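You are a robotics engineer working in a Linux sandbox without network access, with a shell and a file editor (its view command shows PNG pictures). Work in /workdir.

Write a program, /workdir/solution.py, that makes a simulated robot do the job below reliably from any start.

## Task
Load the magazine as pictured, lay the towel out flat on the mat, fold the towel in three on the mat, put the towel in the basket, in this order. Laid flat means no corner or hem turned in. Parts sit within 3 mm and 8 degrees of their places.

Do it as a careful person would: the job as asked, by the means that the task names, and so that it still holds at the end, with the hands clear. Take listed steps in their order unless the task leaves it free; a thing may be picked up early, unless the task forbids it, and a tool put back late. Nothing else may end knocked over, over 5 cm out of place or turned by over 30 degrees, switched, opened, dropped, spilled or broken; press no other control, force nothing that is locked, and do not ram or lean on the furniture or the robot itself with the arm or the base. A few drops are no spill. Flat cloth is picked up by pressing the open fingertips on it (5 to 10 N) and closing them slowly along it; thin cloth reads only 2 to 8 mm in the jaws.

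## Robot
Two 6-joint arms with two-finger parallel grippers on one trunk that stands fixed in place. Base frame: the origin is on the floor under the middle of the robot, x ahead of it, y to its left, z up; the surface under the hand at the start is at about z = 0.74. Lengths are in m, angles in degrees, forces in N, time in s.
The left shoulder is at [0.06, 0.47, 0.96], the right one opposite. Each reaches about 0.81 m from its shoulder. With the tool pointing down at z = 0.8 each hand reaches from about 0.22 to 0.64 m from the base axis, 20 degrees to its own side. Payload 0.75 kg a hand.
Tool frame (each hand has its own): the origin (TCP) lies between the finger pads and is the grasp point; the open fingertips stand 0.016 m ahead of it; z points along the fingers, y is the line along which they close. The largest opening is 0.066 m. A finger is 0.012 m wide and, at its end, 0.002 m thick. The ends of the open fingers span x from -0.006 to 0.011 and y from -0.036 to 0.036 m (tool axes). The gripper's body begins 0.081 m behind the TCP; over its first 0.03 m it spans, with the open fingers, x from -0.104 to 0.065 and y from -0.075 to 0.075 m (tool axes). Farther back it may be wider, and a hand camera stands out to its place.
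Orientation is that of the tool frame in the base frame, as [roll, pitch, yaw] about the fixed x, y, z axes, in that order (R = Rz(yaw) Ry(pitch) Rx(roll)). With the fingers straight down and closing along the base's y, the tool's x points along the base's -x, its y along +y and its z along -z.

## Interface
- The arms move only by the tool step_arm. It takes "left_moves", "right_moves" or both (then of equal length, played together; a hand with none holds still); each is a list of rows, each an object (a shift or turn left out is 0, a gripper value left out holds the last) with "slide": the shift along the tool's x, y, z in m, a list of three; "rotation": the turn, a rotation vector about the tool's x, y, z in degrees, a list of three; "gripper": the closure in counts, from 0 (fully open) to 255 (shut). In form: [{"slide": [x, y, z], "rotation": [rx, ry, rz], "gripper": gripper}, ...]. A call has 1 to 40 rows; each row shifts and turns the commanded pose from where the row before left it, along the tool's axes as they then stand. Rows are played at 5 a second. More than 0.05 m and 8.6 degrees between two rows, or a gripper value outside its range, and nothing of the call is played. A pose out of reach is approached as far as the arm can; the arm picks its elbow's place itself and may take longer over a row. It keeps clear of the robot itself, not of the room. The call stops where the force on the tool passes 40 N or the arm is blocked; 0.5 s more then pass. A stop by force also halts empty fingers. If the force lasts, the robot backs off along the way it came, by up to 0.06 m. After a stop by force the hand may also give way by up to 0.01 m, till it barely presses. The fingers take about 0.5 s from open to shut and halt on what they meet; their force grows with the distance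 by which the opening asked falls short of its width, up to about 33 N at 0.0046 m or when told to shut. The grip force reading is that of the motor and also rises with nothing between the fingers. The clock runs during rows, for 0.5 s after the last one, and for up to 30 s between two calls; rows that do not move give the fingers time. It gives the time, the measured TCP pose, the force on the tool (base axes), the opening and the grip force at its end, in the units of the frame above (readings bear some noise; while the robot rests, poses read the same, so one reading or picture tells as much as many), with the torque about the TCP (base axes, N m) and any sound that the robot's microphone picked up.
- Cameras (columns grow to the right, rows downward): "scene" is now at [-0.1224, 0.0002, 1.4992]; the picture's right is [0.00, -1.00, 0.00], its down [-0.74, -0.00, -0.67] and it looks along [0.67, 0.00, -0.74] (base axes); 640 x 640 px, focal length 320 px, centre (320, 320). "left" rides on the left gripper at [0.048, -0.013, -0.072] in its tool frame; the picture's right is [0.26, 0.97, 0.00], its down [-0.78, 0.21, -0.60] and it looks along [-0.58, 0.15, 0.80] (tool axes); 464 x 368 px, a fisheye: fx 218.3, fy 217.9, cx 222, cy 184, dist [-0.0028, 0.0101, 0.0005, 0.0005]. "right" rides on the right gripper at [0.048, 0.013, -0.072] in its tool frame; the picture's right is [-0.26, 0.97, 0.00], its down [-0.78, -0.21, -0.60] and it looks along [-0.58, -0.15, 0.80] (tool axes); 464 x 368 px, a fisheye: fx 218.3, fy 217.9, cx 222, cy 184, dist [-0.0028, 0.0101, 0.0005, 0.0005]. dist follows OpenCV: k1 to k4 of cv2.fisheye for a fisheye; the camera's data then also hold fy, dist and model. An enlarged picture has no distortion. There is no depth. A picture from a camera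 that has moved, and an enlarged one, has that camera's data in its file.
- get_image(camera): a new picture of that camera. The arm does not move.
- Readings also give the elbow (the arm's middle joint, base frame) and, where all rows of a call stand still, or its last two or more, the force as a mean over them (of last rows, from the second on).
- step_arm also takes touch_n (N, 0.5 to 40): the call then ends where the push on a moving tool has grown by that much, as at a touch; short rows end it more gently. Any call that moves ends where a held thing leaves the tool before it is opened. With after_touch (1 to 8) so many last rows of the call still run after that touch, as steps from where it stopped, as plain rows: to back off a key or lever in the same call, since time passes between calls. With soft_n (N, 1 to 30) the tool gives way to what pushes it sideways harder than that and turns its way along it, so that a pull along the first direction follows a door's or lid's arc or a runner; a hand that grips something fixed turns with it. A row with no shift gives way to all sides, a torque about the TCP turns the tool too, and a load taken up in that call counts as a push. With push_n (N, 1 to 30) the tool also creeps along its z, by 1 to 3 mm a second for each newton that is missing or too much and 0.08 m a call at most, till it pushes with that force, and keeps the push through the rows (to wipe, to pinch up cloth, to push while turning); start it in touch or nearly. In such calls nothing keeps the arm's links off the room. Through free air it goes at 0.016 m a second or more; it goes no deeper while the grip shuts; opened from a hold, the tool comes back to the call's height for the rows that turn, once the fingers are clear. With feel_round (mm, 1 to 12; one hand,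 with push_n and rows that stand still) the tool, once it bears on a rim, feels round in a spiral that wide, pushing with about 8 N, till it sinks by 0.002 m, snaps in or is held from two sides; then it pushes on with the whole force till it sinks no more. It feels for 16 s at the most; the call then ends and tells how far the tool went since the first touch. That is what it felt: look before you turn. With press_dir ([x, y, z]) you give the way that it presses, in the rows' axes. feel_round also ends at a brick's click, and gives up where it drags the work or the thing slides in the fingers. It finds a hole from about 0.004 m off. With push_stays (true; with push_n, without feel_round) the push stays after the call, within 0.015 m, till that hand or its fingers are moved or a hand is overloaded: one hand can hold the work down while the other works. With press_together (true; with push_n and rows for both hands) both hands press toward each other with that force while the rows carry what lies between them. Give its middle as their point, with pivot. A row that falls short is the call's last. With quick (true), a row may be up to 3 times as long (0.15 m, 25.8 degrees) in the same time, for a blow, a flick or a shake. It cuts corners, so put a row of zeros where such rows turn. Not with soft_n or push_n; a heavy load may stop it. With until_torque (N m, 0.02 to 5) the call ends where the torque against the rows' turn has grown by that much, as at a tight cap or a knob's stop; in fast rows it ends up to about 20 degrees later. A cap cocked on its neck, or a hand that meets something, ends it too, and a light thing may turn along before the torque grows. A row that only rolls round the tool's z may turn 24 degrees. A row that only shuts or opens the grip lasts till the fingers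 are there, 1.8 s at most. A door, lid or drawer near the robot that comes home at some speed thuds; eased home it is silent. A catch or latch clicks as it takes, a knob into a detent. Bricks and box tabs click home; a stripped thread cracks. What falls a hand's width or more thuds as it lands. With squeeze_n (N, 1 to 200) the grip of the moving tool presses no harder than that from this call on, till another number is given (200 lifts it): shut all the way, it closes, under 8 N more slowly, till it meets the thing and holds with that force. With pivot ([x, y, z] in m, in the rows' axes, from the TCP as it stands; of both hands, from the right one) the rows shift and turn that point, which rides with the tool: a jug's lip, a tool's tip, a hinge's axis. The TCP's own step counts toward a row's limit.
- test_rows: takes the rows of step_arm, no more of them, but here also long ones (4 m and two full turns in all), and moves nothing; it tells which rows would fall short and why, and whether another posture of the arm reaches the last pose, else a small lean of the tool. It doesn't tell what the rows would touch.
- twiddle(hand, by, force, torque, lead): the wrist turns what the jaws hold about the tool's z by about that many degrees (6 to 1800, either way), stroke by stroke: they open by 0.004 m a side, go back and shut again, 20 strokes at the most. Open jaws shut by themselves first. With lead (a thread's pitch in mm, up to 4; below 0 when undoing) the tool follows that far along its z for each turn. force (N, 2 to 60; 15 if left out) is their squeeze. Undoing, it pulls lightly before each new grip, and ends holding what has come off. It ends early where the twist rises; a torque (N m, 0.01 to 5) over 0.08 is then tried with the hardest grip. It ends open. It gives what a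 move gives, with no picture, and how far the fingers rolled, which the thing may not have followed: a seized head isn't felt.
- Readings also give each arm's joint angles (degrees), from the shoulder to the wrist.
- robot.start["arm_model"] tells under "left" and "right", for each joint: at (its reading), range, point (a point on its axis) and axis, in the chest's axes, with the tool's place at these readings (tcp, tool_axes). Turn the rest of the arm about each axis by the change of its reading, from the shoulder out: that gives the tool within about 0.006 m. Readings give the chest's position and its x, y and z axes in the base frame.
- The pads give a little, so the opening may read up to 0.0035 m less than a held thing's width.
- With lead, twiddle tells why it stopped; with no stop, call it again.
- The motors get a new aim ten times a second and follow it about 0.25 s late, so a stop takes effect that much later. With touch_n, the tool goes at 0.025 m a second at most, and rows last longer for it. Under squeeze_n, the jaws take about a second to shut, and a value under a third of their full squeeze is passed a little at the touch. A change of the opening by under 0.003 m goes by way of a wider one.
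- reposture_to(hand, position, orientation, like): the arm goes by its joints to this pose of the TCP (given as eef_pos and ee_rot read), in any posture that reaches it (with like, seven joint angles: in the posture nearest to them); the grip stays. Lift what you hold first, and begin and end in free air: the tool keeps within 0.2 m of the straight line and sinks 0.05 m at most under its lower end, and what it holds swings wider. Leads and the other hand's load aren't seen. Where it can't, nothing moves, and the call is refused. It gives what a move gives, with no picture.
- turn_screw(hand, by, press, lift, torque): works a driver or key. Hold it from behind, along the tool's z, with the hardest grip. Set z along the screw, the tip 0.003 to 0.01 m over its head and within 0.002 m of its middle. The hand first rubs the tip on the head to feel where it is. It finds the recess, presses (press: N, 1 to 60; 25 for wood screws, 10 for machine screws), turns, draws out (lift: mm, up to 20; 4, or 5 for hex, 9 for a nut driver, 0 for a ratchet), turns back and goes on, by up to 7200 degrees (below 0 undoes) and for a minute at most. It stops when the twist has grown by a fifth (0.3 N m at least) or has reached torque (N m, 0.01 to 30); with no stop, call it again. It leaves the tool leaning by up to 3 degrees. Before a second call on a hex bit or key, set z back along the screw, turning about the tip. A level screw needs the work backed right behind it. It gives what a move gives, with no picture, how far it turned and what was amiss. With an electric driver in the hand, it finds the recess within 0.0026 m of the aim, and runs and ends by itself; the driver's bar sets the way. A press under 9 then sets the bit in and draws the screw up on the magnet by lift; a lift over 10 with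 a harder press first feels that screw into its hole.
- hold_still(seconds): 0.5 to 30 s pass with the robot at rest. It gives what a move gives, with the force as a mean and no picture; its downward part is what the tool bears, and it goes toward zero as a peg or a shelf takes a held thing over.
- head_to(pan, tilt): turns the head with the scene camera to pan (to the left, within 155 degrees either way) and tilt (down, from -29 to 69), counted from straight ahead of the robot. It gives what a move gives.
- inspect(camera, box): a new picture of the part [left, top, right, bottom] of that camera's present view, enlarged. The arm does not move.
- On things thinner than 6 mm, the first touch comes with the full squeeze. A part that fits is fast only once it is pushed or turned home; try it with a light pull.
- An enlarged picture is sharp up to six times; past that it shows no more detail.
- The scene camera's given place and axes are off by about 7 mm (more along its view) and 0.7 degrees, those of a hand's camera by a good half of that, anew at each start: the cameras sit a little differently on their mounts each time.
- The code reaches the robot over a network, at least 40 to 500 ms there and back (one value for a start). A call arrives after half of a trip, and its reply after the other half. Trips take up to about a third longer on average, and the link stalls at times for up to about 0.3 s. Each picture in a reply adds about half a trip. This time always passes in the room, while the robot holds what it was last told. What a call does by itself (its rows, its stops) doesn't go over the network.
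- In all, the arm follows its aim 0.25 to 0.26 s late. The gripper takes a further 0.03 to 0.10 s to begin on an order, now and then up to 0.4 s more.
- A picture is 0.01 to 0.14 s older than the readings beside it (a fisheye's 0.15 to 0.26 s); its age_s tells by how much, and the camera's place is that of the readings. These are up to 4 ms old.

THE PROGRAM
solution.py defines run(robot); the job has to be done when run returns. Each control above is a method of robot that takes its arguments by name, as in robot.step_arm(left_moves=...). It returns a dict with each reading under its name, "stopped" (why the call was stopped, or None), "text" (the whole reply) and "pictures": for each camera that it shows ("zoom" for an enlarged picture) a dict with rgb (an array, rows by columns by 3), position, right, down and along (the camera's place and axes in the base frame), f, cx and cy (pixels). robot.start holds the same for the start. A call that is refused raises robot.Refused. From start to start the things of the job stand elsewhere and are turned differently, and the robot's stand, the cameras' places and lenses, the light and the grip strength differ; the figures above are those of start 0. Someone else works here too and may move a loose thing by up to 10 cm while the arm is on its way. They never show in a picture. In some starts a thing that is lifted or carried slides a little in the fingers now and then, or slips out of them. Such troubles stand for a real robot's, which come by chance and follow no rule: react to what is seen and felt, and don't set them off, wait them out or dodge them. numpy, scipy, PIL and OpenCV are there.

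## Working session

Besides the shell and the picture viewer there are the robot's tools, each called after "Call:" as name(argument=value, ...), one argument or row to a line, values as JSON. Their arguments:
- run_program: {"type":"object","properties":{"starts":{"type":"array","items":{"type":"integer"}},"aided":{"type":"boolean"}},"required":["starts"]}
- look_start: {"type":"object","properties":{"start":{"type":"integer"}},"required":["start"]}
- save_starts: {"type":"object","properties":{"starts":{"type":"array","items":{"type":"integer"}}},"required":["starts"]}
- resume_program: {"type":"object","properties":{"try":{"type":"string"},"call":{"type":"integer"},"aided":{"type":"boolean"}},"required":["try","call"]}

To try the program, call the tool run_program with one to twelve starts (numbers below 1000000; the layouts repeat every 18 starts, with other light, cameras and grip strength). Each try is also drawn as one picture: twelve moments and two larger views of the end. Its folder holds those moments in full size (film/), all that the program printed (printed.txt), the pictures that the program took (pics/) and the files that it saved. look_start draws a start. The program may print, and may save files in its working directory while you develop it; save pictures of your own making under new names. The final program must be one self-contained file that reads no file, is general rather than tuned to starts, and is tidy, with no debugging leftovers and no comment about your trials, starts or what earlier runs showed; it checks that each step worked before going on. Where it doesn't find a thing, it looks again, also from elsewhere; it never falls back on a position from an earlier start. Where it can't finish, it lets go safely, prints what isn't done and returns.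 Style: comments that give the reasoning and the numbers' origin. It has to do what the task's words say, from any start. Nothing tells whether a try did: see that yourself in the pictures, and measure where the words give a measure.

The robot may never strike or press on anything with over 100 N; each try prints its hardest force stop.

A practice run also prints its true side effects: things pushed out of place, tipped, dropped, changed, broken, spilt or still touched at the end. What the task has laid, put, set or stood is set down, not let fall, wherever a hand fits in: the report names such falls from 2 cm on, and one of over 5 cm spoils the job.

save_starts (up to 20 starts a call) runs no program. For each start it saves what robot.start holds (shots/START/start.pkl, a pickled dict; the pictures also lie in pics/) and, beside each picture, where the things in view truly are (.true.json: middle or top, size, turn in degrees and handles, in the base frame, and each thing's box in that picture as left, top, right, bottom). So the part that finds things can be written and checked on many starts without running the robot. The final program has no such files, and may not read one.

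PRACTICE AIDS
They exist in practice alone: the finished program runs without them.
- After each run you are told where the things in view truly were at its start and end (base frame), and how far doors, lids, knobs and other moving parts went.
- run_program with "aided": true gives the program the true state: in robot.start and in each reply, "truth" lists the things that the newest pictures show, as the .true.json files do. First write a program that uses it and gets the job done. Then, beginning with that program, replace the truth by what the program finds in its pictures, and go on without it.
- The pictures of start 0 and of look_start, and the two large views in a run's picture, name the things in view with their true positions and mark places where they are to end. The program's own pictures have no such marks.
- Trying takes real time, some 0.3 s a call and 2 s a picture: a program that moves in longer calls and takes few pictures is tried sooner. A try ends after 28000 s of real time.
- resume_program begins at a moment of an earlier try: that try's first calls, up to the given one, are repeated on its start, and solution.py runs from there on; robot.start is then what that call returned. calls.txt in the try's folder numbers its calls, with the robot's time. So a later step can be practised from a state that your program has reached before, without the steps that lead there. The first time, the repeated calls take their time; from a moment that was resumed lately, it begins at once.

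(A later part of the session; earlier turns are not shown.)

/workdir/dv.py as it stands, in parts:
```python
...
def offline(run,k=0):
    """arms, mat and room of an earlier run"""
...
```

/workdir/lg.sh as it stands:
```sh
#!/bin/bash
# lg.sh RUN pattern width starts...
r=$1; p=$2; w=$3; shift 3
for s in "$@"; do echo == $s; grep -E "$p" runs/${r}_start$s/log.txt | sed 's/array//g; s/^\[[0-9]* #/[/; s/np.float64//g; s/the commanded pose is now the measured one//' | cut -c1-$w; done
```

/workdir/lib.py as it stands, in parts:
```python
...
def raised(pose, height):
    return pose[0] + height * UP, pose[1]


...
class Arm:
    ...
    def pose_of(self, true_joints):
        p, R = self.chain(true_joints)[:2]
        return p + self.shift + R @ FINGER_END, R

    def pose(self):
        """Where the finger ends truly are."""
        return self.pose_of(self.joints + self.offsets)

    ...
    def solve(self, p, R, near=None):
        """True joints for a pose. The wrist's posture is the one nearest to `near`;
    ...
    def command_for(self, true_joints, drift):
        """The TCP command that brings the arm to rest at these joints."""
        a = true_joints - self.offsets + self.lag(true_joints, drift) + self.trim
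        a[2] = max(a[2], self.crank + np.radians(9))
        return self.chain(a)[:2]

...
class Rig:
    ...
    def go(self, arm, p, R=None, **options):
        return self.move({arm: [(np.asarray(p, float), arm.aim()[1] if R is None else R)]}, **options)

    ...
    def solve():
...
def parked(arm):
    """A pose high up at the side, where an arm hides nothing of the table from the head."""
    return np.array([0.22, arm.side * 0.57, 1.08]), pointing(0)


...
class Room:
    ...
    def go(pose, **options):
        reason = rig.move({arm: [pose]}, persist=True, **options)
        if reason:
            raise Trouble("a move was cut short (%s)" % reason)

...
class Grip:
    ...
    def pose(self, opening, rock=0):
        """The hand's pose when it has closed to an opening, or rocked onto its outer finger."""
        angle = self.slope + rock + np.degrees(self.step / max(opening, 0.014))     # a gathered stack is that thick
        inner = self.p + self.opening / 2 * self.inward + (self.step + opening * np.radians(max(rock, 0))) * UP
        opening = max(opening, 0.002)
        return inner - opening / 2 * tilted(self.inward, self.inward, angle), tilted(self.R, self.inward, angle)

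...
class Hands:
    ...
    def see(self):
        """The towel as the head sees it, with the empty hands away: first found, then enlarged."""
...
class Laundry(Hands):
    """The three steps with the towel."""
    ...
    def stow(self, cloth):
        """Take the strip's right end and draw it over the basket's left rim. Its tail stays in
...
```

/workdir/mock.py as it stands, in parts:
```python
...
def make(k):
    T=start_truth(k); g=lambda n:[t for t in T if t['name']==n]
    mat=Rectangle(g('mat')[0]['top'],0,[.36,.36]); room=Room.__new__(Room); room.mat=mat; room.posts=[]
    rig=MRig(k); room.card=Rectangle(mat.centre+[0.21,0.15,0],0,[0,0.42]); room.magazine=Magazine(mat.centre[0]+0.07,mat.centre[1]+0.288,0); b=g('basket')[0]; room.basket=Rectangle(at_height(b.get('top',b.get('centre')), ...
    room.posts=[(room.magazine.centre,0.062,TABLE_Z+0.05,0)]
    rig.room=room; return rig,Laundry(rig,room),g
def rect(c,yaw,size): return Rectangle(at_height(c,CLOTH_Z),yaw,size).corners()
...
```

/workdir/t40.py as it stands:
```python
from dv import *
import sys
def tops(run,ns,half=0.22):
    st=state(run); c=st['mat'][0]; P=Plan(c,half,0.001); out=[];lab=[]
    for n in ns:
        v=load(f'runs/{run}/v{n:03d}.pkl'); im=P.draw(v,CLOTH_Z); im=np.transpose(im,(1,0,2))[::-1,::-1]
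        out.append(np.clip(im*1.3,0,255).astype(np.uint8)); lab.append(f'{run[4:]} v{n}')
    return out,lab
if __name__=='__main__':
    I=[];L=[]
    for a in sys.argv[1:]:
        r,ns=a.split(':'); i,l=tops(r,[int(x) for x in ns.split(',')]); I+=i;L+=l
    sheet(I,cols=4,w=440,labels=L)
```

Call:
run_program(
  starts=[20,26,30,22,27,19],
  aided=true,
)

```text
start 20: the program ran to its end; ended at 894 s after 506 calls; force stops 0; side effects: none; picture: runs/050_start20/film.png
truly, at the start (base frame, m): plain weld tip middle [0.353, 0.07, 0.751], turned 127.0 degrees; plain weld tip middle [0.391, 0.183, 0.751], turned -98.0 degrees; plain weld tip middle [0.344, 0.342, 0.751], turned -110.0 degrees; plain weld tip middle [0.34, 0.113, 0.751], turned 18.0 degrees; plain weld tip middle [0.462, 0.268, 0.751], turned 86.0 degrees; coated weld tip middle [0.299, 0.155, 0.751], turned 98.0 degrees; coated weld tip middle [0.442, 0.042, 0.751], turned -164.0 degrees; coated weld tip middle [0.31, 0.06, 0.751], turned -6.0 degrees; coated weld tip middle [0.344, 0.159, 0.751], turned 90.0 degrees; coated weld tip middle [0.615, 0.192, 0.751], turned 85.0 degrees; magazine cover middle [0.57, 0.309, 0.75], turned 13.0 degrees; towel middle [0.374, -0.55, 0.758], its own corners [[0.439, -0.538, 0.741], [0.385, -0.653, 0.742], [0.353, -0.672, 0.768], [0.353, -0.489, 0.741]], 34% lying open; mat top [0.47, -0.175, 0.744], turned -90.0 degrees; basket top [0.651, -0.55, 0.744], turned -95.0 degrees
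truly, at the end (base frame, m): plain weld tip middle [0.353, 0.07, 0.751], turned 127.0 degrees; plain weld tip middle [0.391, 0.183, 0.751], turned -98.0 degrees; plain weld tip middle [0.344, 0.342, 0.751], turned -110.0 degrees; plain weld tip middle [0.34, 0.113, 0.751], turned 18.0 degrees; plain weld tip middle [0.462, 0.268, 0.751], turned 86.0 degrees; coated weld tip middle [0.299, 0.155, 0.751], turned 98.0 degrees; coated weld tip middle [0.442, 0.042, 0.751], turned -164.0 degrees; coated weld tip middle [0.31, 0.06, 0.751], turned -6.0 degrees; coated weld tip middle [0.344, 0.159, 0.751], turned 90.0 degrees; magazine cover middle [0.57, 0.309, 0.75], turned 13.0 degrees; towel middle [0.449, -0.16, 0.747], its own corners [[0.604, -0.023, 0.747], [0.581, -0.314, 0.745], [0.345, -0.299, 0.745], [0.312, -0.008, 0.749]], 92% lying open; mat top [0.47, -0.175, 0.744], turned -90.0 degrees; basket top [0.651, -0.55, 0.744], turned -95.0 degrees
wall 2118

start 26: the program ran to its end; ended at 881 s after 478 calls; force stops 0; side effects: none; picture: runs/050_start26/film.png
truly, at the start (base frame, m): plain weld tip middle [0.367, 0.072, 0.751], turned 4.0 degrees; plain weld tip middle [0.259, 0.442, 0.751], turned 58.0 degrees; plain weld tip middle [0.288, 0.188, 0.751], turned 12.0 degrees; plain weld tip middle [0.293, 0.255, 0.751], turned 110.0 degrees; plain weld tip middle [0.279, 0.098, 0.751], turned 110.0 degrees; coated weld tip middle [0.268, 0.358, 0.751], turned 131.0 degrees; coated weld tip middle [0.433, 0.419, 0.751], turned 133.0 degrees; coated weld tip middle [0.396, 0.157, 0.751], turned -138.0 degrees; coated weld tip middle [0.388, 0.112, 0.751], turned -144.0 degrees; coated weld tip middle [0.25, 0.145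, 0.751], turned -117.0 degrees; magazine cover middle [0.601, 0.309, 0.75], turned -152.0 degrees; towel middle [0.351, -0.501, 0.759], its own corners [[0.407, -0.472, 0.741], [0.332, -0.597, 0.741], [0.307, -0.621, 0.747], [0.32, -0.372, 0.743]], 35% lying open; mat top [0.42, -0.125, 0.744], turned -90.0 degrees; basket top [0.715, -0.447, 0.744], turned -82.0 degrees
truly, at the end (base frame, m): plain weld tip middle [0.367, 0.072, 0.751], turned 4.0 degrees; plain weld tip middle [0.259, 0.442, 0.751], turned 58.0 degrees; plain weld tip middle [0.288, 0.188, 0.751], turned 12.0 degrees; plain weld tip middle [0.293, 0.255, 0.751], turned 110.0 degrees; plain weld tip middle [0.279, 0.098, 0.751], turned 110.0 degrees; coated weld tip middle [0.268, 0.358, 0.751], turned 131.0 degrees; coated weld tip middle [0.433, 0.419, 0.751], turned 133.0 degrees; coated weld tip middle [0.396, 0.157, 0.751], turned -138.0 degrees; coated weld tip middle [0.388, 0.112, 0.751], turned -144.0 degrees; coated weld tip middle [0.25, 0.145, 0.751], turned -117.0 degrees; magazine cover middle [0.601, 0.309, 0.75], turned -152.0 degrees; towel middle [0.414, -0.127, 0.747], its own corners [[0.265, 0.016, 0.745], [0.557, 0.013, 0.753], [0.555, -0.277, 0.747], [0.261, -0.265, 0.745]], 94% lying open; mat top [0.42, -0.125, 0.744], turned -90.0 degrees; basket top [0.715, -0.447, 0.744], turned -82.0 degrees
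wall 2000

start 30: the program ran to its end; ended at 804 s after 436 calls; force stops 0; side effects: none; picture: runs/050_start30/film.png
truly, at the start (base frame, m): plain weld tip middle [0.592, 0.374, 0.751], turned -171.0 degrees; plain weld tip middle [0.618, 0.328, 0.751], turned 44.0 degrees; plain weld tip middle [0.461, 0.468, 0.751], turned 170.0 degrees; plain weld tip middle [0.562, 0.465, 0.751], turned 171.0 degrees; plain weld tip middle [0.515, 0.436, 0.751], turned 6.0 degrees; coated weld tip middle [0.436, 0.27, 0.751], turned 121.0 degrees; coated weld tip middle [0.478, 0.231, 0.751], turned -17.0 degrees; coated weld tip middle [0.412, 0.15, 0.751], turned -105.0 degrees; coated weld tip middle [0.428, 0.228, 0.751], turned -52.0 degrees; coated weld tip middle [0.45, 0.352, 0.751], turned -47.0 degrees; magazine cover middle [0.699, 0.447, 0.75], turned -59.0 degrees; towel middle [0.484, -0.377, 0.758], its own corners [[0.477, -0.354, 0.741], [0.525, -0.459, 0.741], [0.521, -0.489, 0.747], [0.403, -0.283, 0.741]], 32% lying open; mat top [0.57, -0.075, 0.744], turned -90.0 degrees; basket top [0.686, -0.462, 0.744], turned -89.0 degrees
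truly, at the end (base frame, m): coated weld tip middle [0.478, 0.231, 0.751], turned -17.0 degrees; coated weld tip middle [0.412, 0.15, 0.751], turned -105.0 degrees; coated weld tip middle [0.428, 0.228, 0.751], turned -52.0 degrees; magazine cover middle [0.699, 0.447, 0.75], turned -59.0 degrees; towel middle [0.553, -0.055, 0.747], its own corners [[0.4, 0.086, 0.745], [0.694, 0.093, 0.745], [0.701, -0.202, 0.745], [0.408, -0.193, 0.748]], 95% lying open; mat top [0.57, -0.075, 0.744], turned -90.0 degrees; basket top [0.686, -0.462, 0.744], turned -89.0 degrees
wall 1891

start 22: the program ran to its end; ended at 842 s after 487 calls; force stops 0; side effects: none; picture: runs/050_start22/film.png
truly, at the start (base frame, m): plain weld tip middle [0.481, 0.337, 0.751], turned -141.0 degrees; plain weld tip middle [0.431, 0.247, 0.751], turned 91.0 degrees; plain weld tip middle [0.353, 0.518, 0.751], turned -9.0 degrees; plain weld tip middle [0.606, 0.483, 0.751], turned -155.0 degrees; plain weld tip middle [0.369, 0.361, 0.751], turned 0.0 degrees; coated weld tip middle [0.434, 0.323, 0.751], turned 5.0 degrees; coated weld tip middle [0.469, 0.423, 0.751], turned -52.0 degrees; coated weld tip middle [0.489, 0.287, 0.751], turned 59.0 degrees; coated weld tip middle [0.368, 0.271, 0.751], turned -109.0 degrees; magazine cover middle [0.56, 0.587, 0.75], turned 166.0 degrees; towel middle [0.433, -0.29, 0.757], its own corners [[0.434, -0.263, 0.741], [0.479, -0.368, 0.741], [0.487, -0.38, 0.785], [0.339, -0.237, 0.741]], 31% lying open; mat top [0.52, 0.025, 0.744], turned -90.0 degrees; basket top [0.756, -0.368, 0.744], turned -97.0 degrees
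truly, at the end (base frame, m): plain weld tip middle [0.481, 0.337, 0.751], turned -141.0 degrees; plain weld tip middle [0.431, 0.247, 0.751], turned 91.0 degrees; plain weld tip middle [0.353, 0.518, 0.751], turned -9.0 degrees; plain weld tip middle [0.606, 0.483, 0.751], turned -155.0 degrees; plain weld tip middle [0.369, 0.361, 0.751], turned 0.0 degrees; coated weld tip middle [0.643, 0.438, 0.751], turned -155.0 degrees; coated weld tip middle [0.434, 0.323, 0.751], turned 5.0 degrees; coated weld tip middle [0.469, 0.423, 0.751], turned -52.0 degrees; coated weld tip middle [0.489, 0.287, 0.751], turned 59.0 degrees; coated weld tip middle [0.368, 0.271, 0.751], turned -109.0 degrees; magazine cover middle [0.56, 0.587, 0.75], turned 166.0 degrees; towel middle [0.517, 0.013, 0.747], its own corners [[0.426, 0.169, 0.745], [0.368, -0.097, 0.745], [0.645, -0.147, 0.745], [0.672, 0.146, 0.752]], 90% lying open; mat top [0.52, 0.025, 0.744], turned -90.0 degrees; basket top [0.756, -0.368, 0.744], turned -97.0 degrees
wall 2058

start 27: the program ran to its end; ended at 839 s after 440 calls; force stops 0; side effects: none; picture: runs/050_start27/film.png
truly, at the start (base frame, m): plain weld tip middle [0.314, 0.238, 0.751], turned 111.0 degrees; plain weld tip middle [0.317, 0.282, 0.751], turned -37.0 degrees; plain weld tip middle [0.281, 0.539, 0.751], turned -37.0 degrees; plain weld tip middle [0.491, 0.401, 0.751], turned 167.0 degrees; plain weld tip middle [0.395, 0.302, 0.751], turned -171.0 degrees; coated weld tip middle [0.389, 0.246, 0.751], turned -81.0 degrees; coated weld tip middle [0.532, 0.379, 0.751], turned 155.0 degrees; coated weld tip middle [0.416, 0.404, 0.751], turned -46.0 degrees; coated weld tip middle [0.337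, 0.358, 0.751], turned -165.0 degrees; coated weld tip middle [0.29, 0.338, 0.751], turned -124.0 degrees; magazine cover middle [0.654, 0.415, 0.75], turned -61.0 degrees; towel middle [0.388, -0.425, 0.758], its own corners [[0.4, -0.396, 0.745], [0.428, -0.503, 0.741], [0.435, -0.525, 0.743], [0.286, -0.363, 0.743]], 31% lying open; mat top [0.47, -0.025, 0.744], turned -90.0 degrees; basket top [0.738, -0.393, 0.744], turned -103.0 degrees
truly, at the end (base frame, m): plain weld tip middle [0.314, 0.238, 0.751], turned 111.0 degrees; plain weld tip middle [0.317, 0.282, 0.751], turned -37.0 degrees; plain weld tip middle [0.281, 0.539, 0.751], turned -37.0 degrees; plain weld tip middle [0.395, 0.302, 0.751], turned -171.0 degrees; coated weld tip middle [0.389, 0.246, 0.751], turned -81.0 degrees; coated weld tip middle [0.337, 0.358, 0.751], turned -165.0 degrees; coated weld tip middle [0.29, 0.338, 0.751], turned -124.0 degrees; magazine cover middle [0.654, 0.415, 0.75], turned -61.0 degrees; towel middle [0.473, -0.033, 0.747], its own corners [[0.365, 0.122, 0.745], [0.384, -0.169, 0.745], [0.608, -0.187, 0.745], [0.618, 0.104, 0.758]], 88% lying open; mat top [0.47, -0.025, 0.744], turned -90.0 degrees; basket top [0.738, -0.393, 0.744], turned -103.0 degrees
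wall 1802

start 19: the program ran to its end; ended at 841 s after 410 calls; force stops 0; side effects: none; picture: runs/050_start19/film.png
truly, at the start (base frame, m): plain weld tip middle [0.4, 0.258, 0.751], turned 65.0 degrees; plain weld tip middle [0.288, 0.26, 0.751], turned 141.0 degrees; plain weld tip middle [0.398, 0.2, 0.751], turned -165.0 degrees; plain weld tip middle [0.334, 0.504, 0.751], turned -12.0 degrees; plain weld tip middle [0.36, 0.211, 0.751], turned 131.0 degrees; coated weld tip middle [0.41, 0.501, 0.751], turned 39.0 degrees; coated weld tip middle [0.351, 0.316, 0.751], turned 142.0 degrees; coated weld tip middle [0.31, 0.56, 0.751], turned -12.0 degrees; coated weld tip middle [0.367, 0.451, 0.751], turned 69.0 degrees; coated weld tip middle [0.277, 0.199, 0.751], turned 178.0 degrees; magazine cover middle [0.528, 0.396, 0.75], turned -57.0 degrees; towel middle [0.36, -0.33, 0.757], its own corners [[0.392, -0.277, 0.755], [0.42, -0.413, 0.741], [0.398, -0.365, 0.764], [0.282, -0.239, 0.741]], 28% lying open; mat top [0.42, -0.025, 0.744], turned -90.0 degrees; basket top [0.679, -0.298, 0.744], turned -115.0 degrees
truly, at the end (base frame, m): plain weld tip middle [0.4, 0.258, 0.751], turned 65.0 degrees; plain weld tip middle [0.288, 0.26, 0.751], turned 141.0 degrees; plain weld tip middle [0.398, 0.2, 0.751], turned -165.0 degrees; plain weld tip middle [0.334, 0.504, 0.751], turned -12.0 degrees; plain weld tip middle [0.36, 0.211, 0.751], turned 131.0 degrees; coated weld tip middle [0.41, 0.501, 0.751], turned 39.0 degrees; coated weld tip middle [0.31, 0.56, 0.751], turned -12.0 degrees; coated weld tip middle [0.367, 0.451, 0.751], turned 69.0 degrees; coated weld tip middle [0.277, 0.199, 0.751],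 turned 178.0 degrees; magazine cover middle [0.528, 0.396, 0.75], turned -57.0 degrees; towel middle [0.422, -0.012, 0.747], its own corners [[0.55, 0.143, 0.753], [0.275, 0.109, 0.755], [0.29, -0.155, 0.746], [0.571, -0.152, 0.745]], 90% lying open; mat top [0.42, -0.025, 0.744], turned -90.0 degrees; basket top [0.679, -0.298, 0.744], turned -115.0 degrees
wall 1769
```

```bash
cd /workdir; ./lg.sh 050 "RES|TROUBLE|Trace" 170 20 26 30 22 27 19
```

```text
== 20
RES stroke 2.5 1 v 35 37 0.86 0.93 False at -24.7 slid 2.7
RES stroke 2.5 2 v 37 39 0.93 0.97 True at 73.3 slid 1.7
RES back d v 45 0.88 False [5. 2. 7. 1.] [268.7 304.3]
RES stroke 5 1 v 52 54 0.81 0.78 False at -90.7 slid 7.3
RES stroke 5 2 v 54 56 0.78 0.85 False at 0.0 slid 4.3
RES back a v 63 0.90 False [ 3.  7.  0. 16.] [301.3 299.3]
TROUBLE Trouble("the towel's corner is not where it was") ['lay_again', 'take']
TROUBLE Trouble("the towel's corner is not where it was") ['g', 'lay_again', 'take']
RES stroke 2.5 1 v 82 84 0.87 0.98 True at 0.0 slid 3.5
RES back b v 91 0.91 False [ 2.  6.  2. 18.] [294.2 303.7]
== 26
RES stroke 2.5 1 v 37 39 0.89 0.95 False at 0.0 slid 3.4
RES stroke 2.5 2 v 39 41 0.95 0.97 True at -120.0 slid 1.5
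RES back d v 47 0.86 False [ 1.  0. 11.  7.] [264.3 301.3]
RES stroke 5 1 v 61 63 0.90 0.95 False at 0.0 slid 6.9
RES stroke 5 2 v 63 65 0.95 0.94 False at -120.3 slid 3.7
RES back a v 72 0.91 False [1. 1. 4. 4.] [282.4 302.7]
RES stroke 2.5 1 v 79 81 0.83 0.99 True at 0.0 slid 2.7
RES back b v 88 0.94 False [ 5.  4.  9. 15.] [304.1 298.2]
== 30
RES stroke 2.5 1 v 35 37 0.90 0.99 True at -62.2 slid 4.1
RES back c v 44 0.87 False [1. 1. 4. 2.] [282.8 300.9]
RES stroke 5 1 v 51 53 0.84 0.87 False at -125.3 slid 2.5
RES back d v 59 0.87 False [ 8.  4.  4. 30.] [274.9 301.7]
RES stroke 2.5 1 v 74 76 0.88 0.86 False at -49.9 slid 5.1
RES back a v 83 0.94 False [ 8.  2. 16.  4.] [301.5 298.9]
== 22
RES stroke 2.5 1 v 41 43 0.89 0.98 False at 73.8 slid 3.4
RES back c v 50 0.88 False [1. 0. 9. 0.] [280.9 300.1]
RES stroke 5 1 v 57 59 0.81 0.82 False at 124.2 slid 4.3
RES stroke 5 2 v 59 61 0.82 0.85 False at -123.2 slid 3.8
RES back d v 67 0.87 False [ 1.  6. 18.  1.] [267.6 299.9]
RES stroke 2.5 1 v 81 83 0.87 0.98 False at 25.0 slid 7.0
RES back a v 90 0.90 False [ 3.  1. 32.  2.] [289.  299.7]
== 27
RES stroke 2.5 1 v 35 37 0.86 0.92 False at 0.0 slid 3.3
RES stroke 2.5 2 v 37 39 0.92 0.96 False at 83.5 slid 4.4
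RES back b v 46 0.96 False [ 1.  2. 10.  1.] [300.7 298.3]
RES stroke 5 1 v 53 55 0.84 0.87 False at 0.0 slid 4.3
RES stroke 5 2 v 55 57 0.87 0.93 False at -119.0 slid 2.9
RES back c v 64 0.89 False [ 1. 15.  8.  4.] [280.5 301.9]
RES stroke 2.5 1 v 71 73 0.81 0.82 False at 0.0 slid 5.7
RES stroke 2.5 2 v 73 75 0.82 0.85 False at 114.8 slid 12.7
RES back d v 81 0.87 False [2. 1. 3. 1.] [264.3 302. ]
== 19
RES stroke 2.5 1 v 35 37 0.81 0.93 False at 46.3 slid 2.0
RES back c v 44 0.87 False [6. 1. 7. 2.] [286.8 295.4]
RES stroke 5 1 v 51 53 0.86 0.95 False at 0.0 slid 3.9
RES stroke 5 2 v 53 55 0.95 0.99 False at 122.3 slid 0.0
RES back d v 61 0.88 False [18.  2.  9. 15.] [277.6 302.6]
RES stroke 2.5 1 v 68 70 0.84 0.87 False at 74.4 slid 4.2
RES stroke 2.5 2 v 70 72 0.87 0.93 False at -12.3 slid 3.7
RES back a v 79 0.89 False [ 1.  0.  9. 36.] [296.4 297.2]
```

```bash
cd /workdir && python3 t40.py 050_start20:45,63,91 050_start26:47,72,88 050_start30:44,83 050_start22:50,90 050_start27:46 050_start19:79
```

```text
(no output)
```

View /workdir/m.png

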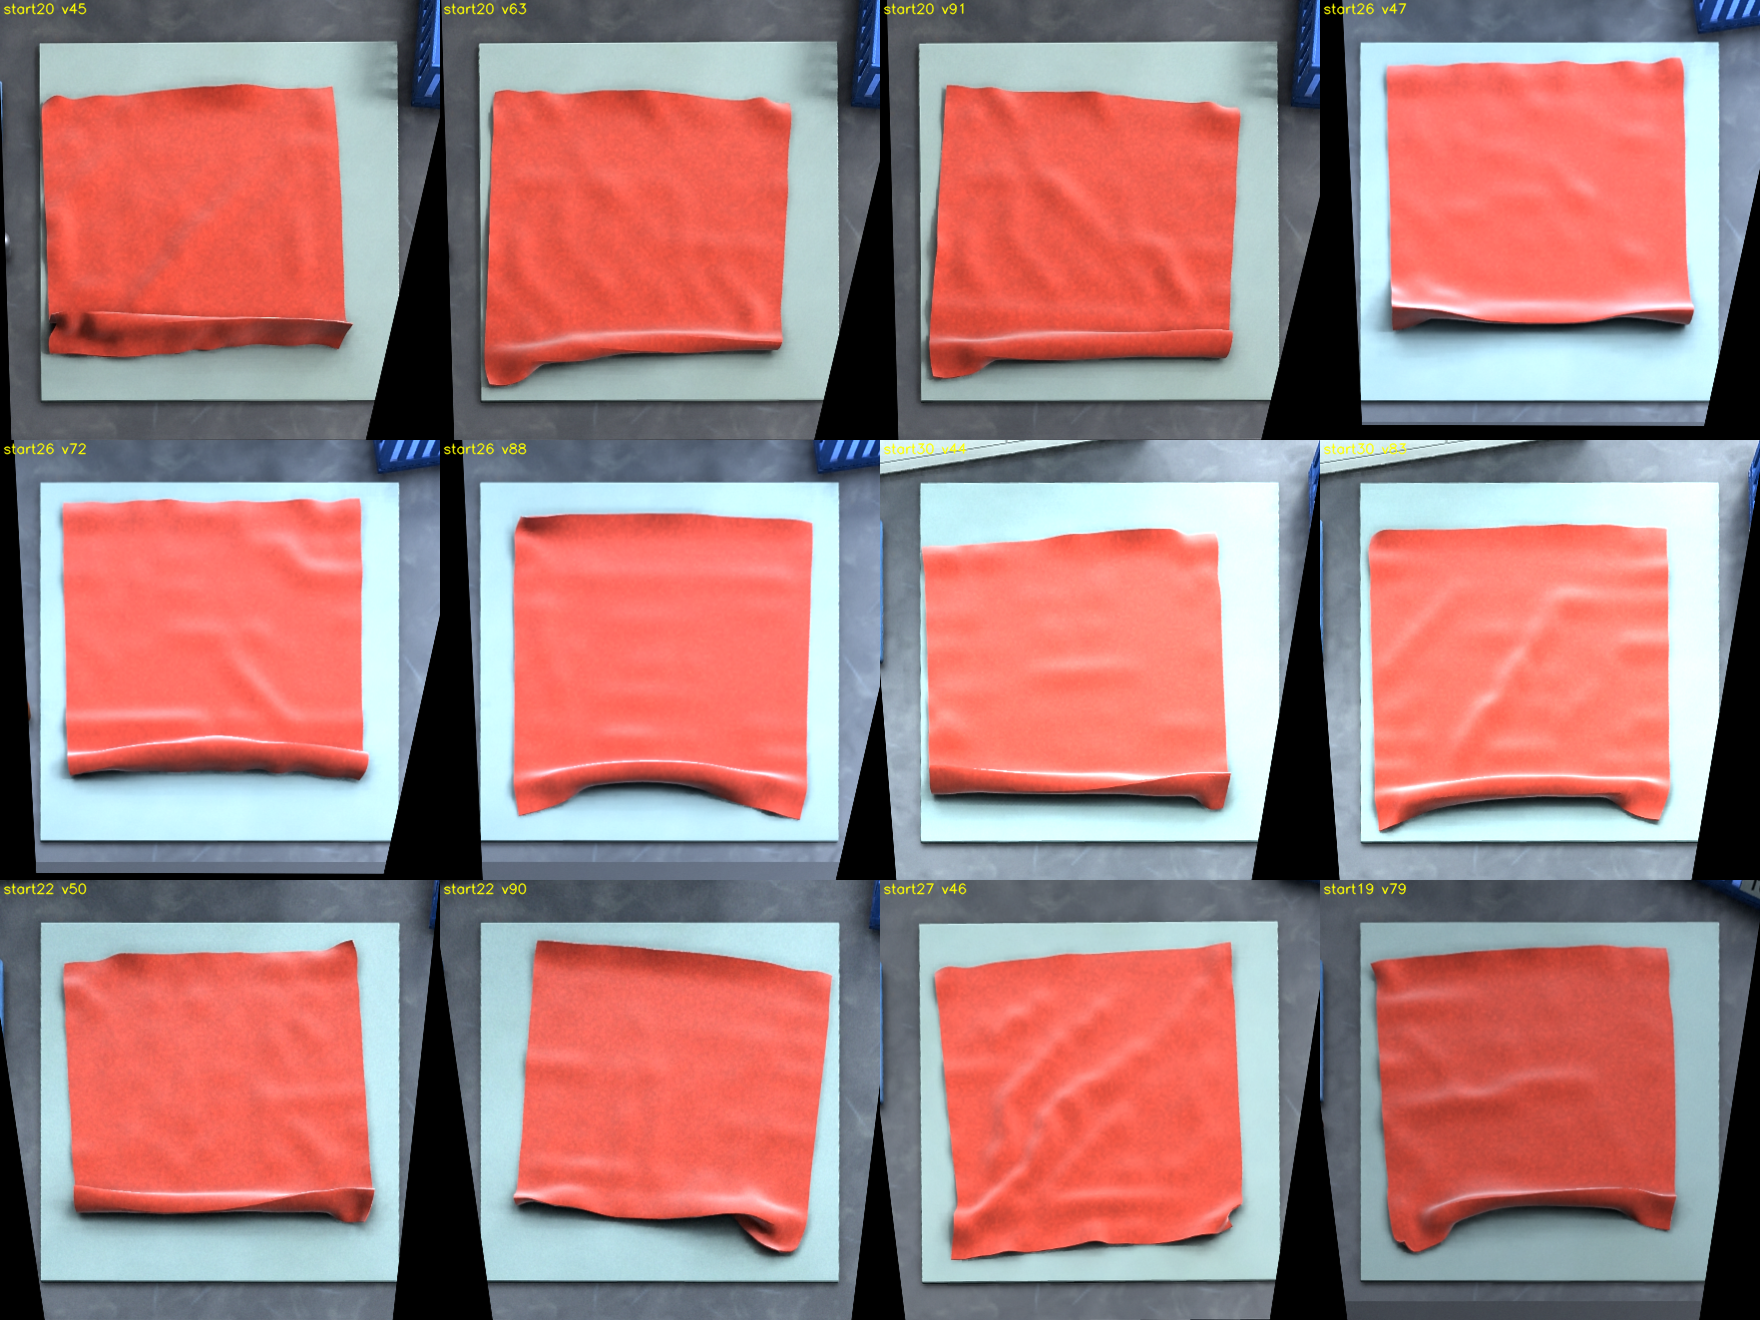

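```bash
cd /workdir && sed -i 's/sheet(I,cols=4,w=440,labels=L)/sheet(I,cols=6,w=320,labels=L)/' t40.py && python3 t40.py 050_start20:52,54,56 050_start26:61,63,65 050_start30:51,53,74,76 050_start22:41,43,57,59,61,83 050_start27:37,39,53,55,57,71,73,75 050_start19:35,37,55,68,70,72
```

```text
(no output)
```

View /workdir/m.png

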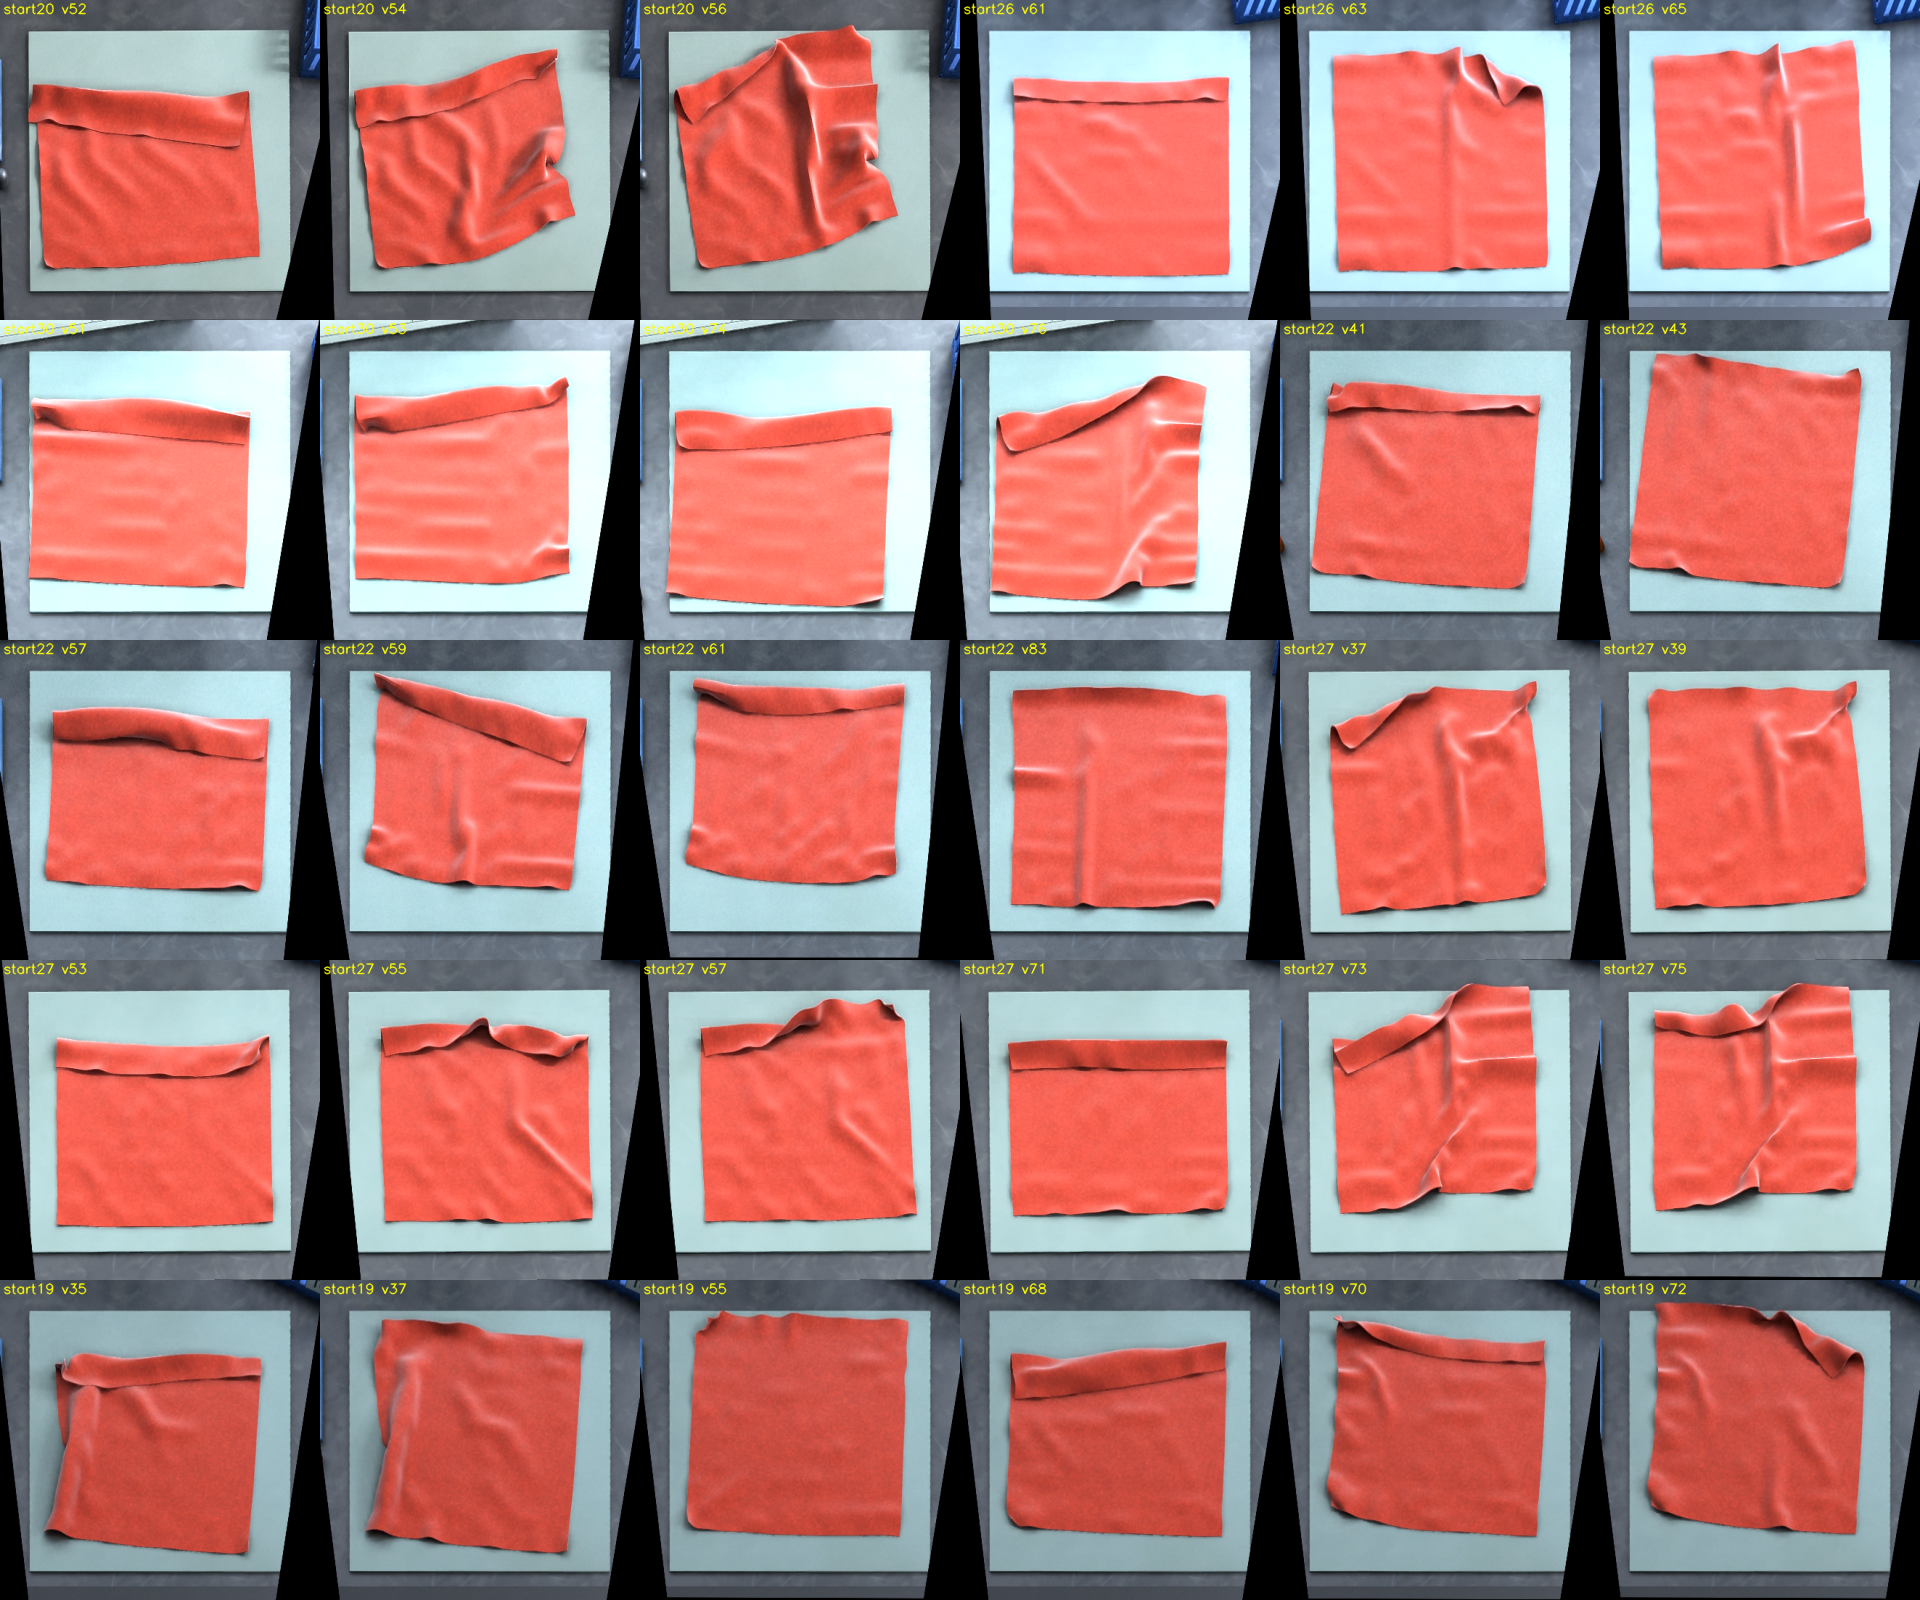

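```bash
cd /workdir && cat dev/plough.py dev/e28.py dev/e29.py; for r in 042_start0 043_start0 044_start12 045_start12 046_start12; do echo == $r; grep -E "see |PLOUGH|TRIAL|TROUBLE" runs/$r/log.txt | cut -c1-110 | head -8; done; ./lg.sh 049 "stretched|STEP stow|TROUBLE" 250 22 | tail -12; grep -n "" runs/049_start22/calls.txt | sed -n '470,476p' | cut -c1-200
```

```text
def plough(H,cl,arm,v,inside,beyond,force,lean=40):
    rig=H.rig; b=cl.box(); out=b.local(cl.outline); line=out[np.abs(out[:,1]-v)<0.003,0]; far,near=line.max(),line.min()
    a=b.point([near+0.03,v])
    ways={arm:(b.point([far-inside,v]),b.point([far+beyond,v])),H.other(arm):(a,a)}
    stage=H.fingertips(ways,force)
    log('lean',np.degrees(np.arccos(-arm.aim()[1][2,2])),yaw_of(arm.aim()[1]))
    for sh in (0.25,0.5,0.75,1):
        H.move(stage(sh),speed=0.03,rest=1); rig.look_over(b.point([0.13,0]),0.17); rig.close_up(arm,arm.pose()[0],0.06); tt('wipe'); show(rig,arm)
    H.rise(ways); return H.see()
def main(robot):
    rig,mat,room,H=setup(robot)
    cl=H.see(); cl=plough(H,cl,H.right,-0.06,0.05,0.012,6)
    if cl.share<0.95: cl=plough(H,cl,H.right,-0.11,0.05,0.025,1.5)
def trial(H,step,force,out=0.006,u=-0.008):
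    self=H; rig=H.rig; cloth=H.see()
    arm, box = self.right, cloth.box()
    across, opening = box.axes[1], 0.064
    edge = box.point([u, -box.size[1] / 2])
    def grip(R): return self.grip_for(edge + (opening / 2 - out) * across, R, opening, across, step)
    R = self.stance(arm, lambda R: grip(R).course() + [raised(grip(R).pose(0), 0.1)], box.yaw, 0, 24, opening / 2)
    self.hover(arm, grip(R).pose(opening), MAX_OPENING)
    self.pinch({arm: grip(R)}, force); tt('lift2')
    p,Q=arm.aim()
    self.move({arm:(p+0.01*across+0.04*UP,Q)},{arm:(p+0.04*across+0.08*UP,Q)},speed=0.08,rest=1); rig.look_over(edge+0.06*across,0.13); rig.close_up(arm,edge+0.03*across,0.1); tt('lift10')
    self.move({arm:(p+0.01*across+0.04*UP,Q)},{arm:(p-0.005*across+0.01*UP,Q)},{arm:(p-0.015*across,Q)},speed=0.08); self.let_go(arm)
def main(robot):
    rig,mat,room,H=setup(robot)
    for k in range(3): trial(H,0.002,6)
    H.see()
== 042_start0
[258 #5 v3] see area 0.89 box [495.2 -18.6] [278.  296.4] -1 (630,124) 83° 101/274 | (631,-166) 78° 157/74 | (
[313 #32 v13] see area 0.99 box [516.4 -18.8] [307.5 291.9] 0 (657,124) 95° 43/297 | (662,-161) 94° 294/96 | (
== 043_start0
[258 #5 v3] see area 0.89 box [495.4 -18.6] [278.8 295.7] -1 (630,124) 84° 102/274 | (632,-165) 78° 169/79 | (
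[313 #33 v13] see area 0.99 box [512.  -17.9] [307. 295.] -0 (654,122) 96° 41/297 | (657,-162) 94° 297/67 | (3
== 044_start12
[296 #5 v3] see area 0.35 box [444.  -38.7] [107.6 303.6] -2 (390,-184) 93° 188/96 d0.60 | (397,108) 90° 110/2
== 045_start12
[296 #5 v3] see area 0.35 box [444.1 -38.5] [107.6 303.6] -3 (390,-184) 94° 136/97 d0.63 | (397,108) 90° 110/2
== 046_start12
[296 #5 v3] see area 0.35 box [444.2 -39. ] [107.5 303.5] -2 (391,-184) 94° 149/97 d0.54 | (398,109) 90° 109/1
[331 #29 v8] see area 0.34 box [444.2 -37.4] [107.6 300.6] -2 (389,-180) 77° 201/55 d0.31 | (398,109) 90° 108/
[366 #53 v13] see area 0.34 box [442.2 -38.3] [109.1 301. ] -4 (456,-189) 132° 19/28 d0.80 | (379,-179) 82° 17
[401 #77 v18] see area 0.35 box [442.5 -42.9] [108.1 303.8] -4 (450,-195) 121° 32/38 d0.62 | (379,-183) 78° 61
== 22
[688 v122] STEP stow
  [1171] {'right hand out of reach, approached as far as the arm can': 'row 10 (row 10: the arm is stretched; short by 0.006 m and 2.0 degrees)'}
TROUBLE Trouble('a move was cut short (row 10 (row 10: the arm is stretched; short by 0.006 m and 2.0 degrees))') ['stow', '_mv', 'move']
TROUBLE Trouble("the towel's corner is not where it was") ['open_out', 'hold_true_corner', 'take']
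[911 v159] STEP stow
  [1586] {'right hand out of reach, approached as far as the arm can': 'row 26 (row 26: the arm is stretched; short by 0.034 m and 6.0 degrees)'}
TROUBLE Trouble('a move was cut short (row 26 (row 26: the arm is stretched; short by 0.034 m and 6.0 degrees))') ['stow', '_mv', 'move']
470:470 717.2 s step_arm
471:471 718.3 s step_arm
472:472 722.4 s step_arm
473:473 723.5 s step_arm
474:474 728.2 s step_arm
475:475 728.3 s get_image
476:476 728.5 s inspect
```

```bash
cd /workdir && cat src/[a-y]_*.py > lib.py && sed -n '60,100p' mock.py && cat > t42.py <<'EOF'
from mock import *
run='049_start22'; arms,mat,room=offline(run); print(room.basket.centre,room.basket.yaw,mat.centre,arms[1].shift,np.degrees(arms[1].offsets))
rig,H,g=make(4); rig.left,rig.right=rig.arms=tuple(arms); room.posts=[]; rig.room=room; H=Laundry(rig,room)
for a in arms: a.goal=a.solve(*parked(a)); a.joints=a.goal-a.offsets
p0=rig.play
def play(steps,persist=False):
    import sys
    if sys._getframe(3).f_code.co_name=='stow':
        print('--')
        for k,st in enumerate(steps):
            j=st[rig.right][0]; c=rig.right.command_for(j,np.zeros(6))[0]
            if k%2==0: print(k,np.degrees(j).round(),rig.right.pose_of(j)[0].round(3))
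    p0(steps,persist); rig.right.joints=rig.right.joints-rig.right.offsets
rig.play=play
rig.poly=rect([.423,.015],3,[.105,.3]); cl=H.see(); H.check_unmoved=lambda c:None; rig.poly=rect([5,5],3,[.105,.3]); H.pinch=lambda g,f:(rig.go(rig.right,*raised(g[rig.right].pose(0),0.02)),H.grips.update(g),1); H.holds=lambda a:True
H.stow(cl); print(np.degrees(arms[1].limits))
EOF
python3 t42.py
```

```text
    out.append(step(rig,H,'place',lambda:H.lay_again(H.near_corners(H.see()))) if n[0]==2 else '')
    out.append(step(rig,H,'wipe',lambda:H.turn_out(H.see(),[])))
    for done in ([0,-.06,.06,-.12,.09],[0,-.06,.06,.12,-.09]):
        rig.poly=rect(H.place.point([-0.012,0]),1,[.272,.296]); out.append(step(rig,H,'t',lambda:H.turn_out(H.see(),list(done)) or rig.notes.append('no turn %s'%done[3])))
    for c in range(4):
        P=list(rect(H.place.centre,1,[.296,.296])); P[c:c+1]=[P[c]+0.02*unit(P[c-1]-P[c]),P[c]+0.02*unit(P[(c+1)%4]-P[c])]; rig.poly=P
        out.append(step(rig,H,'i',lambda:H.iron(H.see(),[]) or rig.notes.append('no iron %d'%c)))
    rig.poly=rect(H.place.centre,1,[.296,.275]); out.append(step(rig,H,'smooth',lambda:H.smooth(H.see(),[]) or rig.notes.append('no smooth')))
    rig.poly=rect(H.place.centre,1,[.275,.296]); out.append(step(rig,H,'smooth',lambda:H.smooth(H.see(),[]) or rig.notes.append('no smooth')))
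    rig.poly=rect(H.place.centre,1,[.296,.296]); out.append(step(rig,H,'fold',lambda:H.fold(H.see())))
    rig.poly=rect(H.place.point([-0.095,0]),1,[.115,.296]); cl=H.see(); p0=H.pinch
    def pinch(*a):
        r=p0(*a); rig.poly=rect(H.place.point([-0.095,0.1]),1,[.115,.1]); return r
    H.pinch=pinch; out.append(step(rig,H,'stow',lambda:H.stow(cl)))
    print(k,H.mat.centre[:2],H.mat.local(H.place.centre),' '.join(out),sorted(set(rig.notes)),flush=True)
[ 0.7469 -0.3675  0.74  ] -96.04992997888884 [0.5065 0.0272 0.744 ] [-0.015  -0.0025  0.0029] [-1.5136 -0.2102  0.3494  4.9144 -0.7691 -1.2991]
--
0 [ 51.  37.  91. -24.  32.  68.] [ 0.42  -0.076  0.785]
2 [ 52.  35.  89. -22.  36.  66.] [ 0.419 -0.069  0.812]
4 [ 53.  35.  84. -20.  41.  65.] [ 0.419 -0.054  0.832]
6 [ 54.  35.  80. -19.  45.  64.] [ 0.418 -0.039  0.852]
--
0 [ 55.  35.  74. -20.  52.  63.] [ 0.421 -0.034  0.874]
2 [ 56.  36.  64. -20.  65.  60.] [ 0.42  -0.029  0.92 ]
4 [ 56.  36.  56. -20.  73.  57.] [ 0.425 -0.026  0.964]
6 [ 56.  36.  49. -20.  75.  55.] [ 0.438 -0.022  1.004]
8 [ 55.  36.  42. -20.  78.  53.] [ 0.449 -0.023  1.044]
10 [ 54.  36.  36. -20.  81.  51.] [ 0.457 -0.027  1.084]
12 [51. 38. 36. -7. 69. 38.] [0.473 0.017 1.072]
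14 [48. 41. 36.  6. 57. 25.] [0.492 0.051 1.074]
16 [45. 43. 36. 19. 45. 11.] [0.521 0.07  1.087]
18 [42. 45. 36. 32. 32. -2.] [0.561 0.07  1.106]
20 [ 39.  48.  36.  45.  20. -15.] [0.61  0.048 1.122]
22 [ 36.  50.  36.  58.   8. -28.] [0.665 0.004 1.127]
24 [ 32.  52.  36.  71.  -4. -41.] [ 0.718 -0.06   1.115]
26 [ 29.  55.  36.  84. -16. -54.] [ 0.759 -0.138  1.084]
28 [ 29.  55.  36.  84. -16. -54.] [ 0.759 -0.138  1.084]
30 [ 29.  55.  36.  84. -16. -54.] [ 0.759 -0.138  1.084]
--
0 [ 29.  55.  36.  77. -15. -48.] [ 0.757 -0.13   1.089]
2 [ 29.  55.  36.  63. -11. -34.] [ 0.753 -0.115  1.093]
4 [ 29.  55.  36.  49.  -8. -20.] [ 0.748 -0.101  1.091]
6 [29. 55. 36. 35. -5. -6.] [ 0.743 -0.089  1.083]
8 [29. 56. 36. 21. -2.  8.] [ 0.739 -0.082  1.071]
10 [29. 56. 36.  7.  2. 22.] [ 0.738 -0.079  1.056]
12 [29. 56. 36. -7.  5. 36.] [ 0.739 -0.083  1.041]
14 [ 29.  56.  36. -21.   8.  50.] [ 0.742 -0.091  1.028]
16 [ 29.  56.  36. -35.  12.  64.] [ 0.747 -0.104  1.019]
18 [ 29.  57.  36. -49.  15.  78.] [ 0.753 -0.12   1.016]
20 [ 29.  57.  36. -63.  18.  92.] [ 0.759 -0.138  1.019]
22 [ 27.  55.  37. -52.  24.  79.] [ 0.767 -0.18   1.011]
24 [ 25.  54.  37. -42.  30.  66.] [ 0.768 -0.217  0.999]
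26 [ 22.  53.  38. -32.  35.  53.] [ 0.762 -0.246  0.986]
28 [ 20.  51.  38. -21.  41.  40.] [ 0.751 -0.267  0.974]
30 [ 18.  51.  39. -15.  45.  32.] [ 0.745 -0.291  0.958]
32 [ 15.  52.  39. -13.  48.  27.] [ 0.743 -0.324  0.936]
34 [ 12.  53.  39. -10.  51.  23.] [ 0.739 -0.356  0.914]
36 [ 9. 54. 39. -8. 54. 18.] [ 0.733 -0.386  0.894]
38 [ 7. 56. 40. -7. 53. 16.] [ 0.732 -0.41   0.864]
40 [ 5. 58. 40. -6. 52. 13.] [ 0.729 -0.434  0.834]
42 [ 2. 60. 41. -4. 52. 10.] [ 0.726 -0.456  0.808]
44 [ 0. 62. 41. -3. 50.  8.] [ 0.724 -0.477  0.785]
46 [ 0. 64. 41. -3. 50.  8.] [ 0.723 -0.478  0.769]
[[-175.      175.    ]
 [-104.       70.    ]
 [  23.2317  178.    ]
 [-175.      175.    ]
 [-105.      126.    ]
 [-175.      175.    ]]
```

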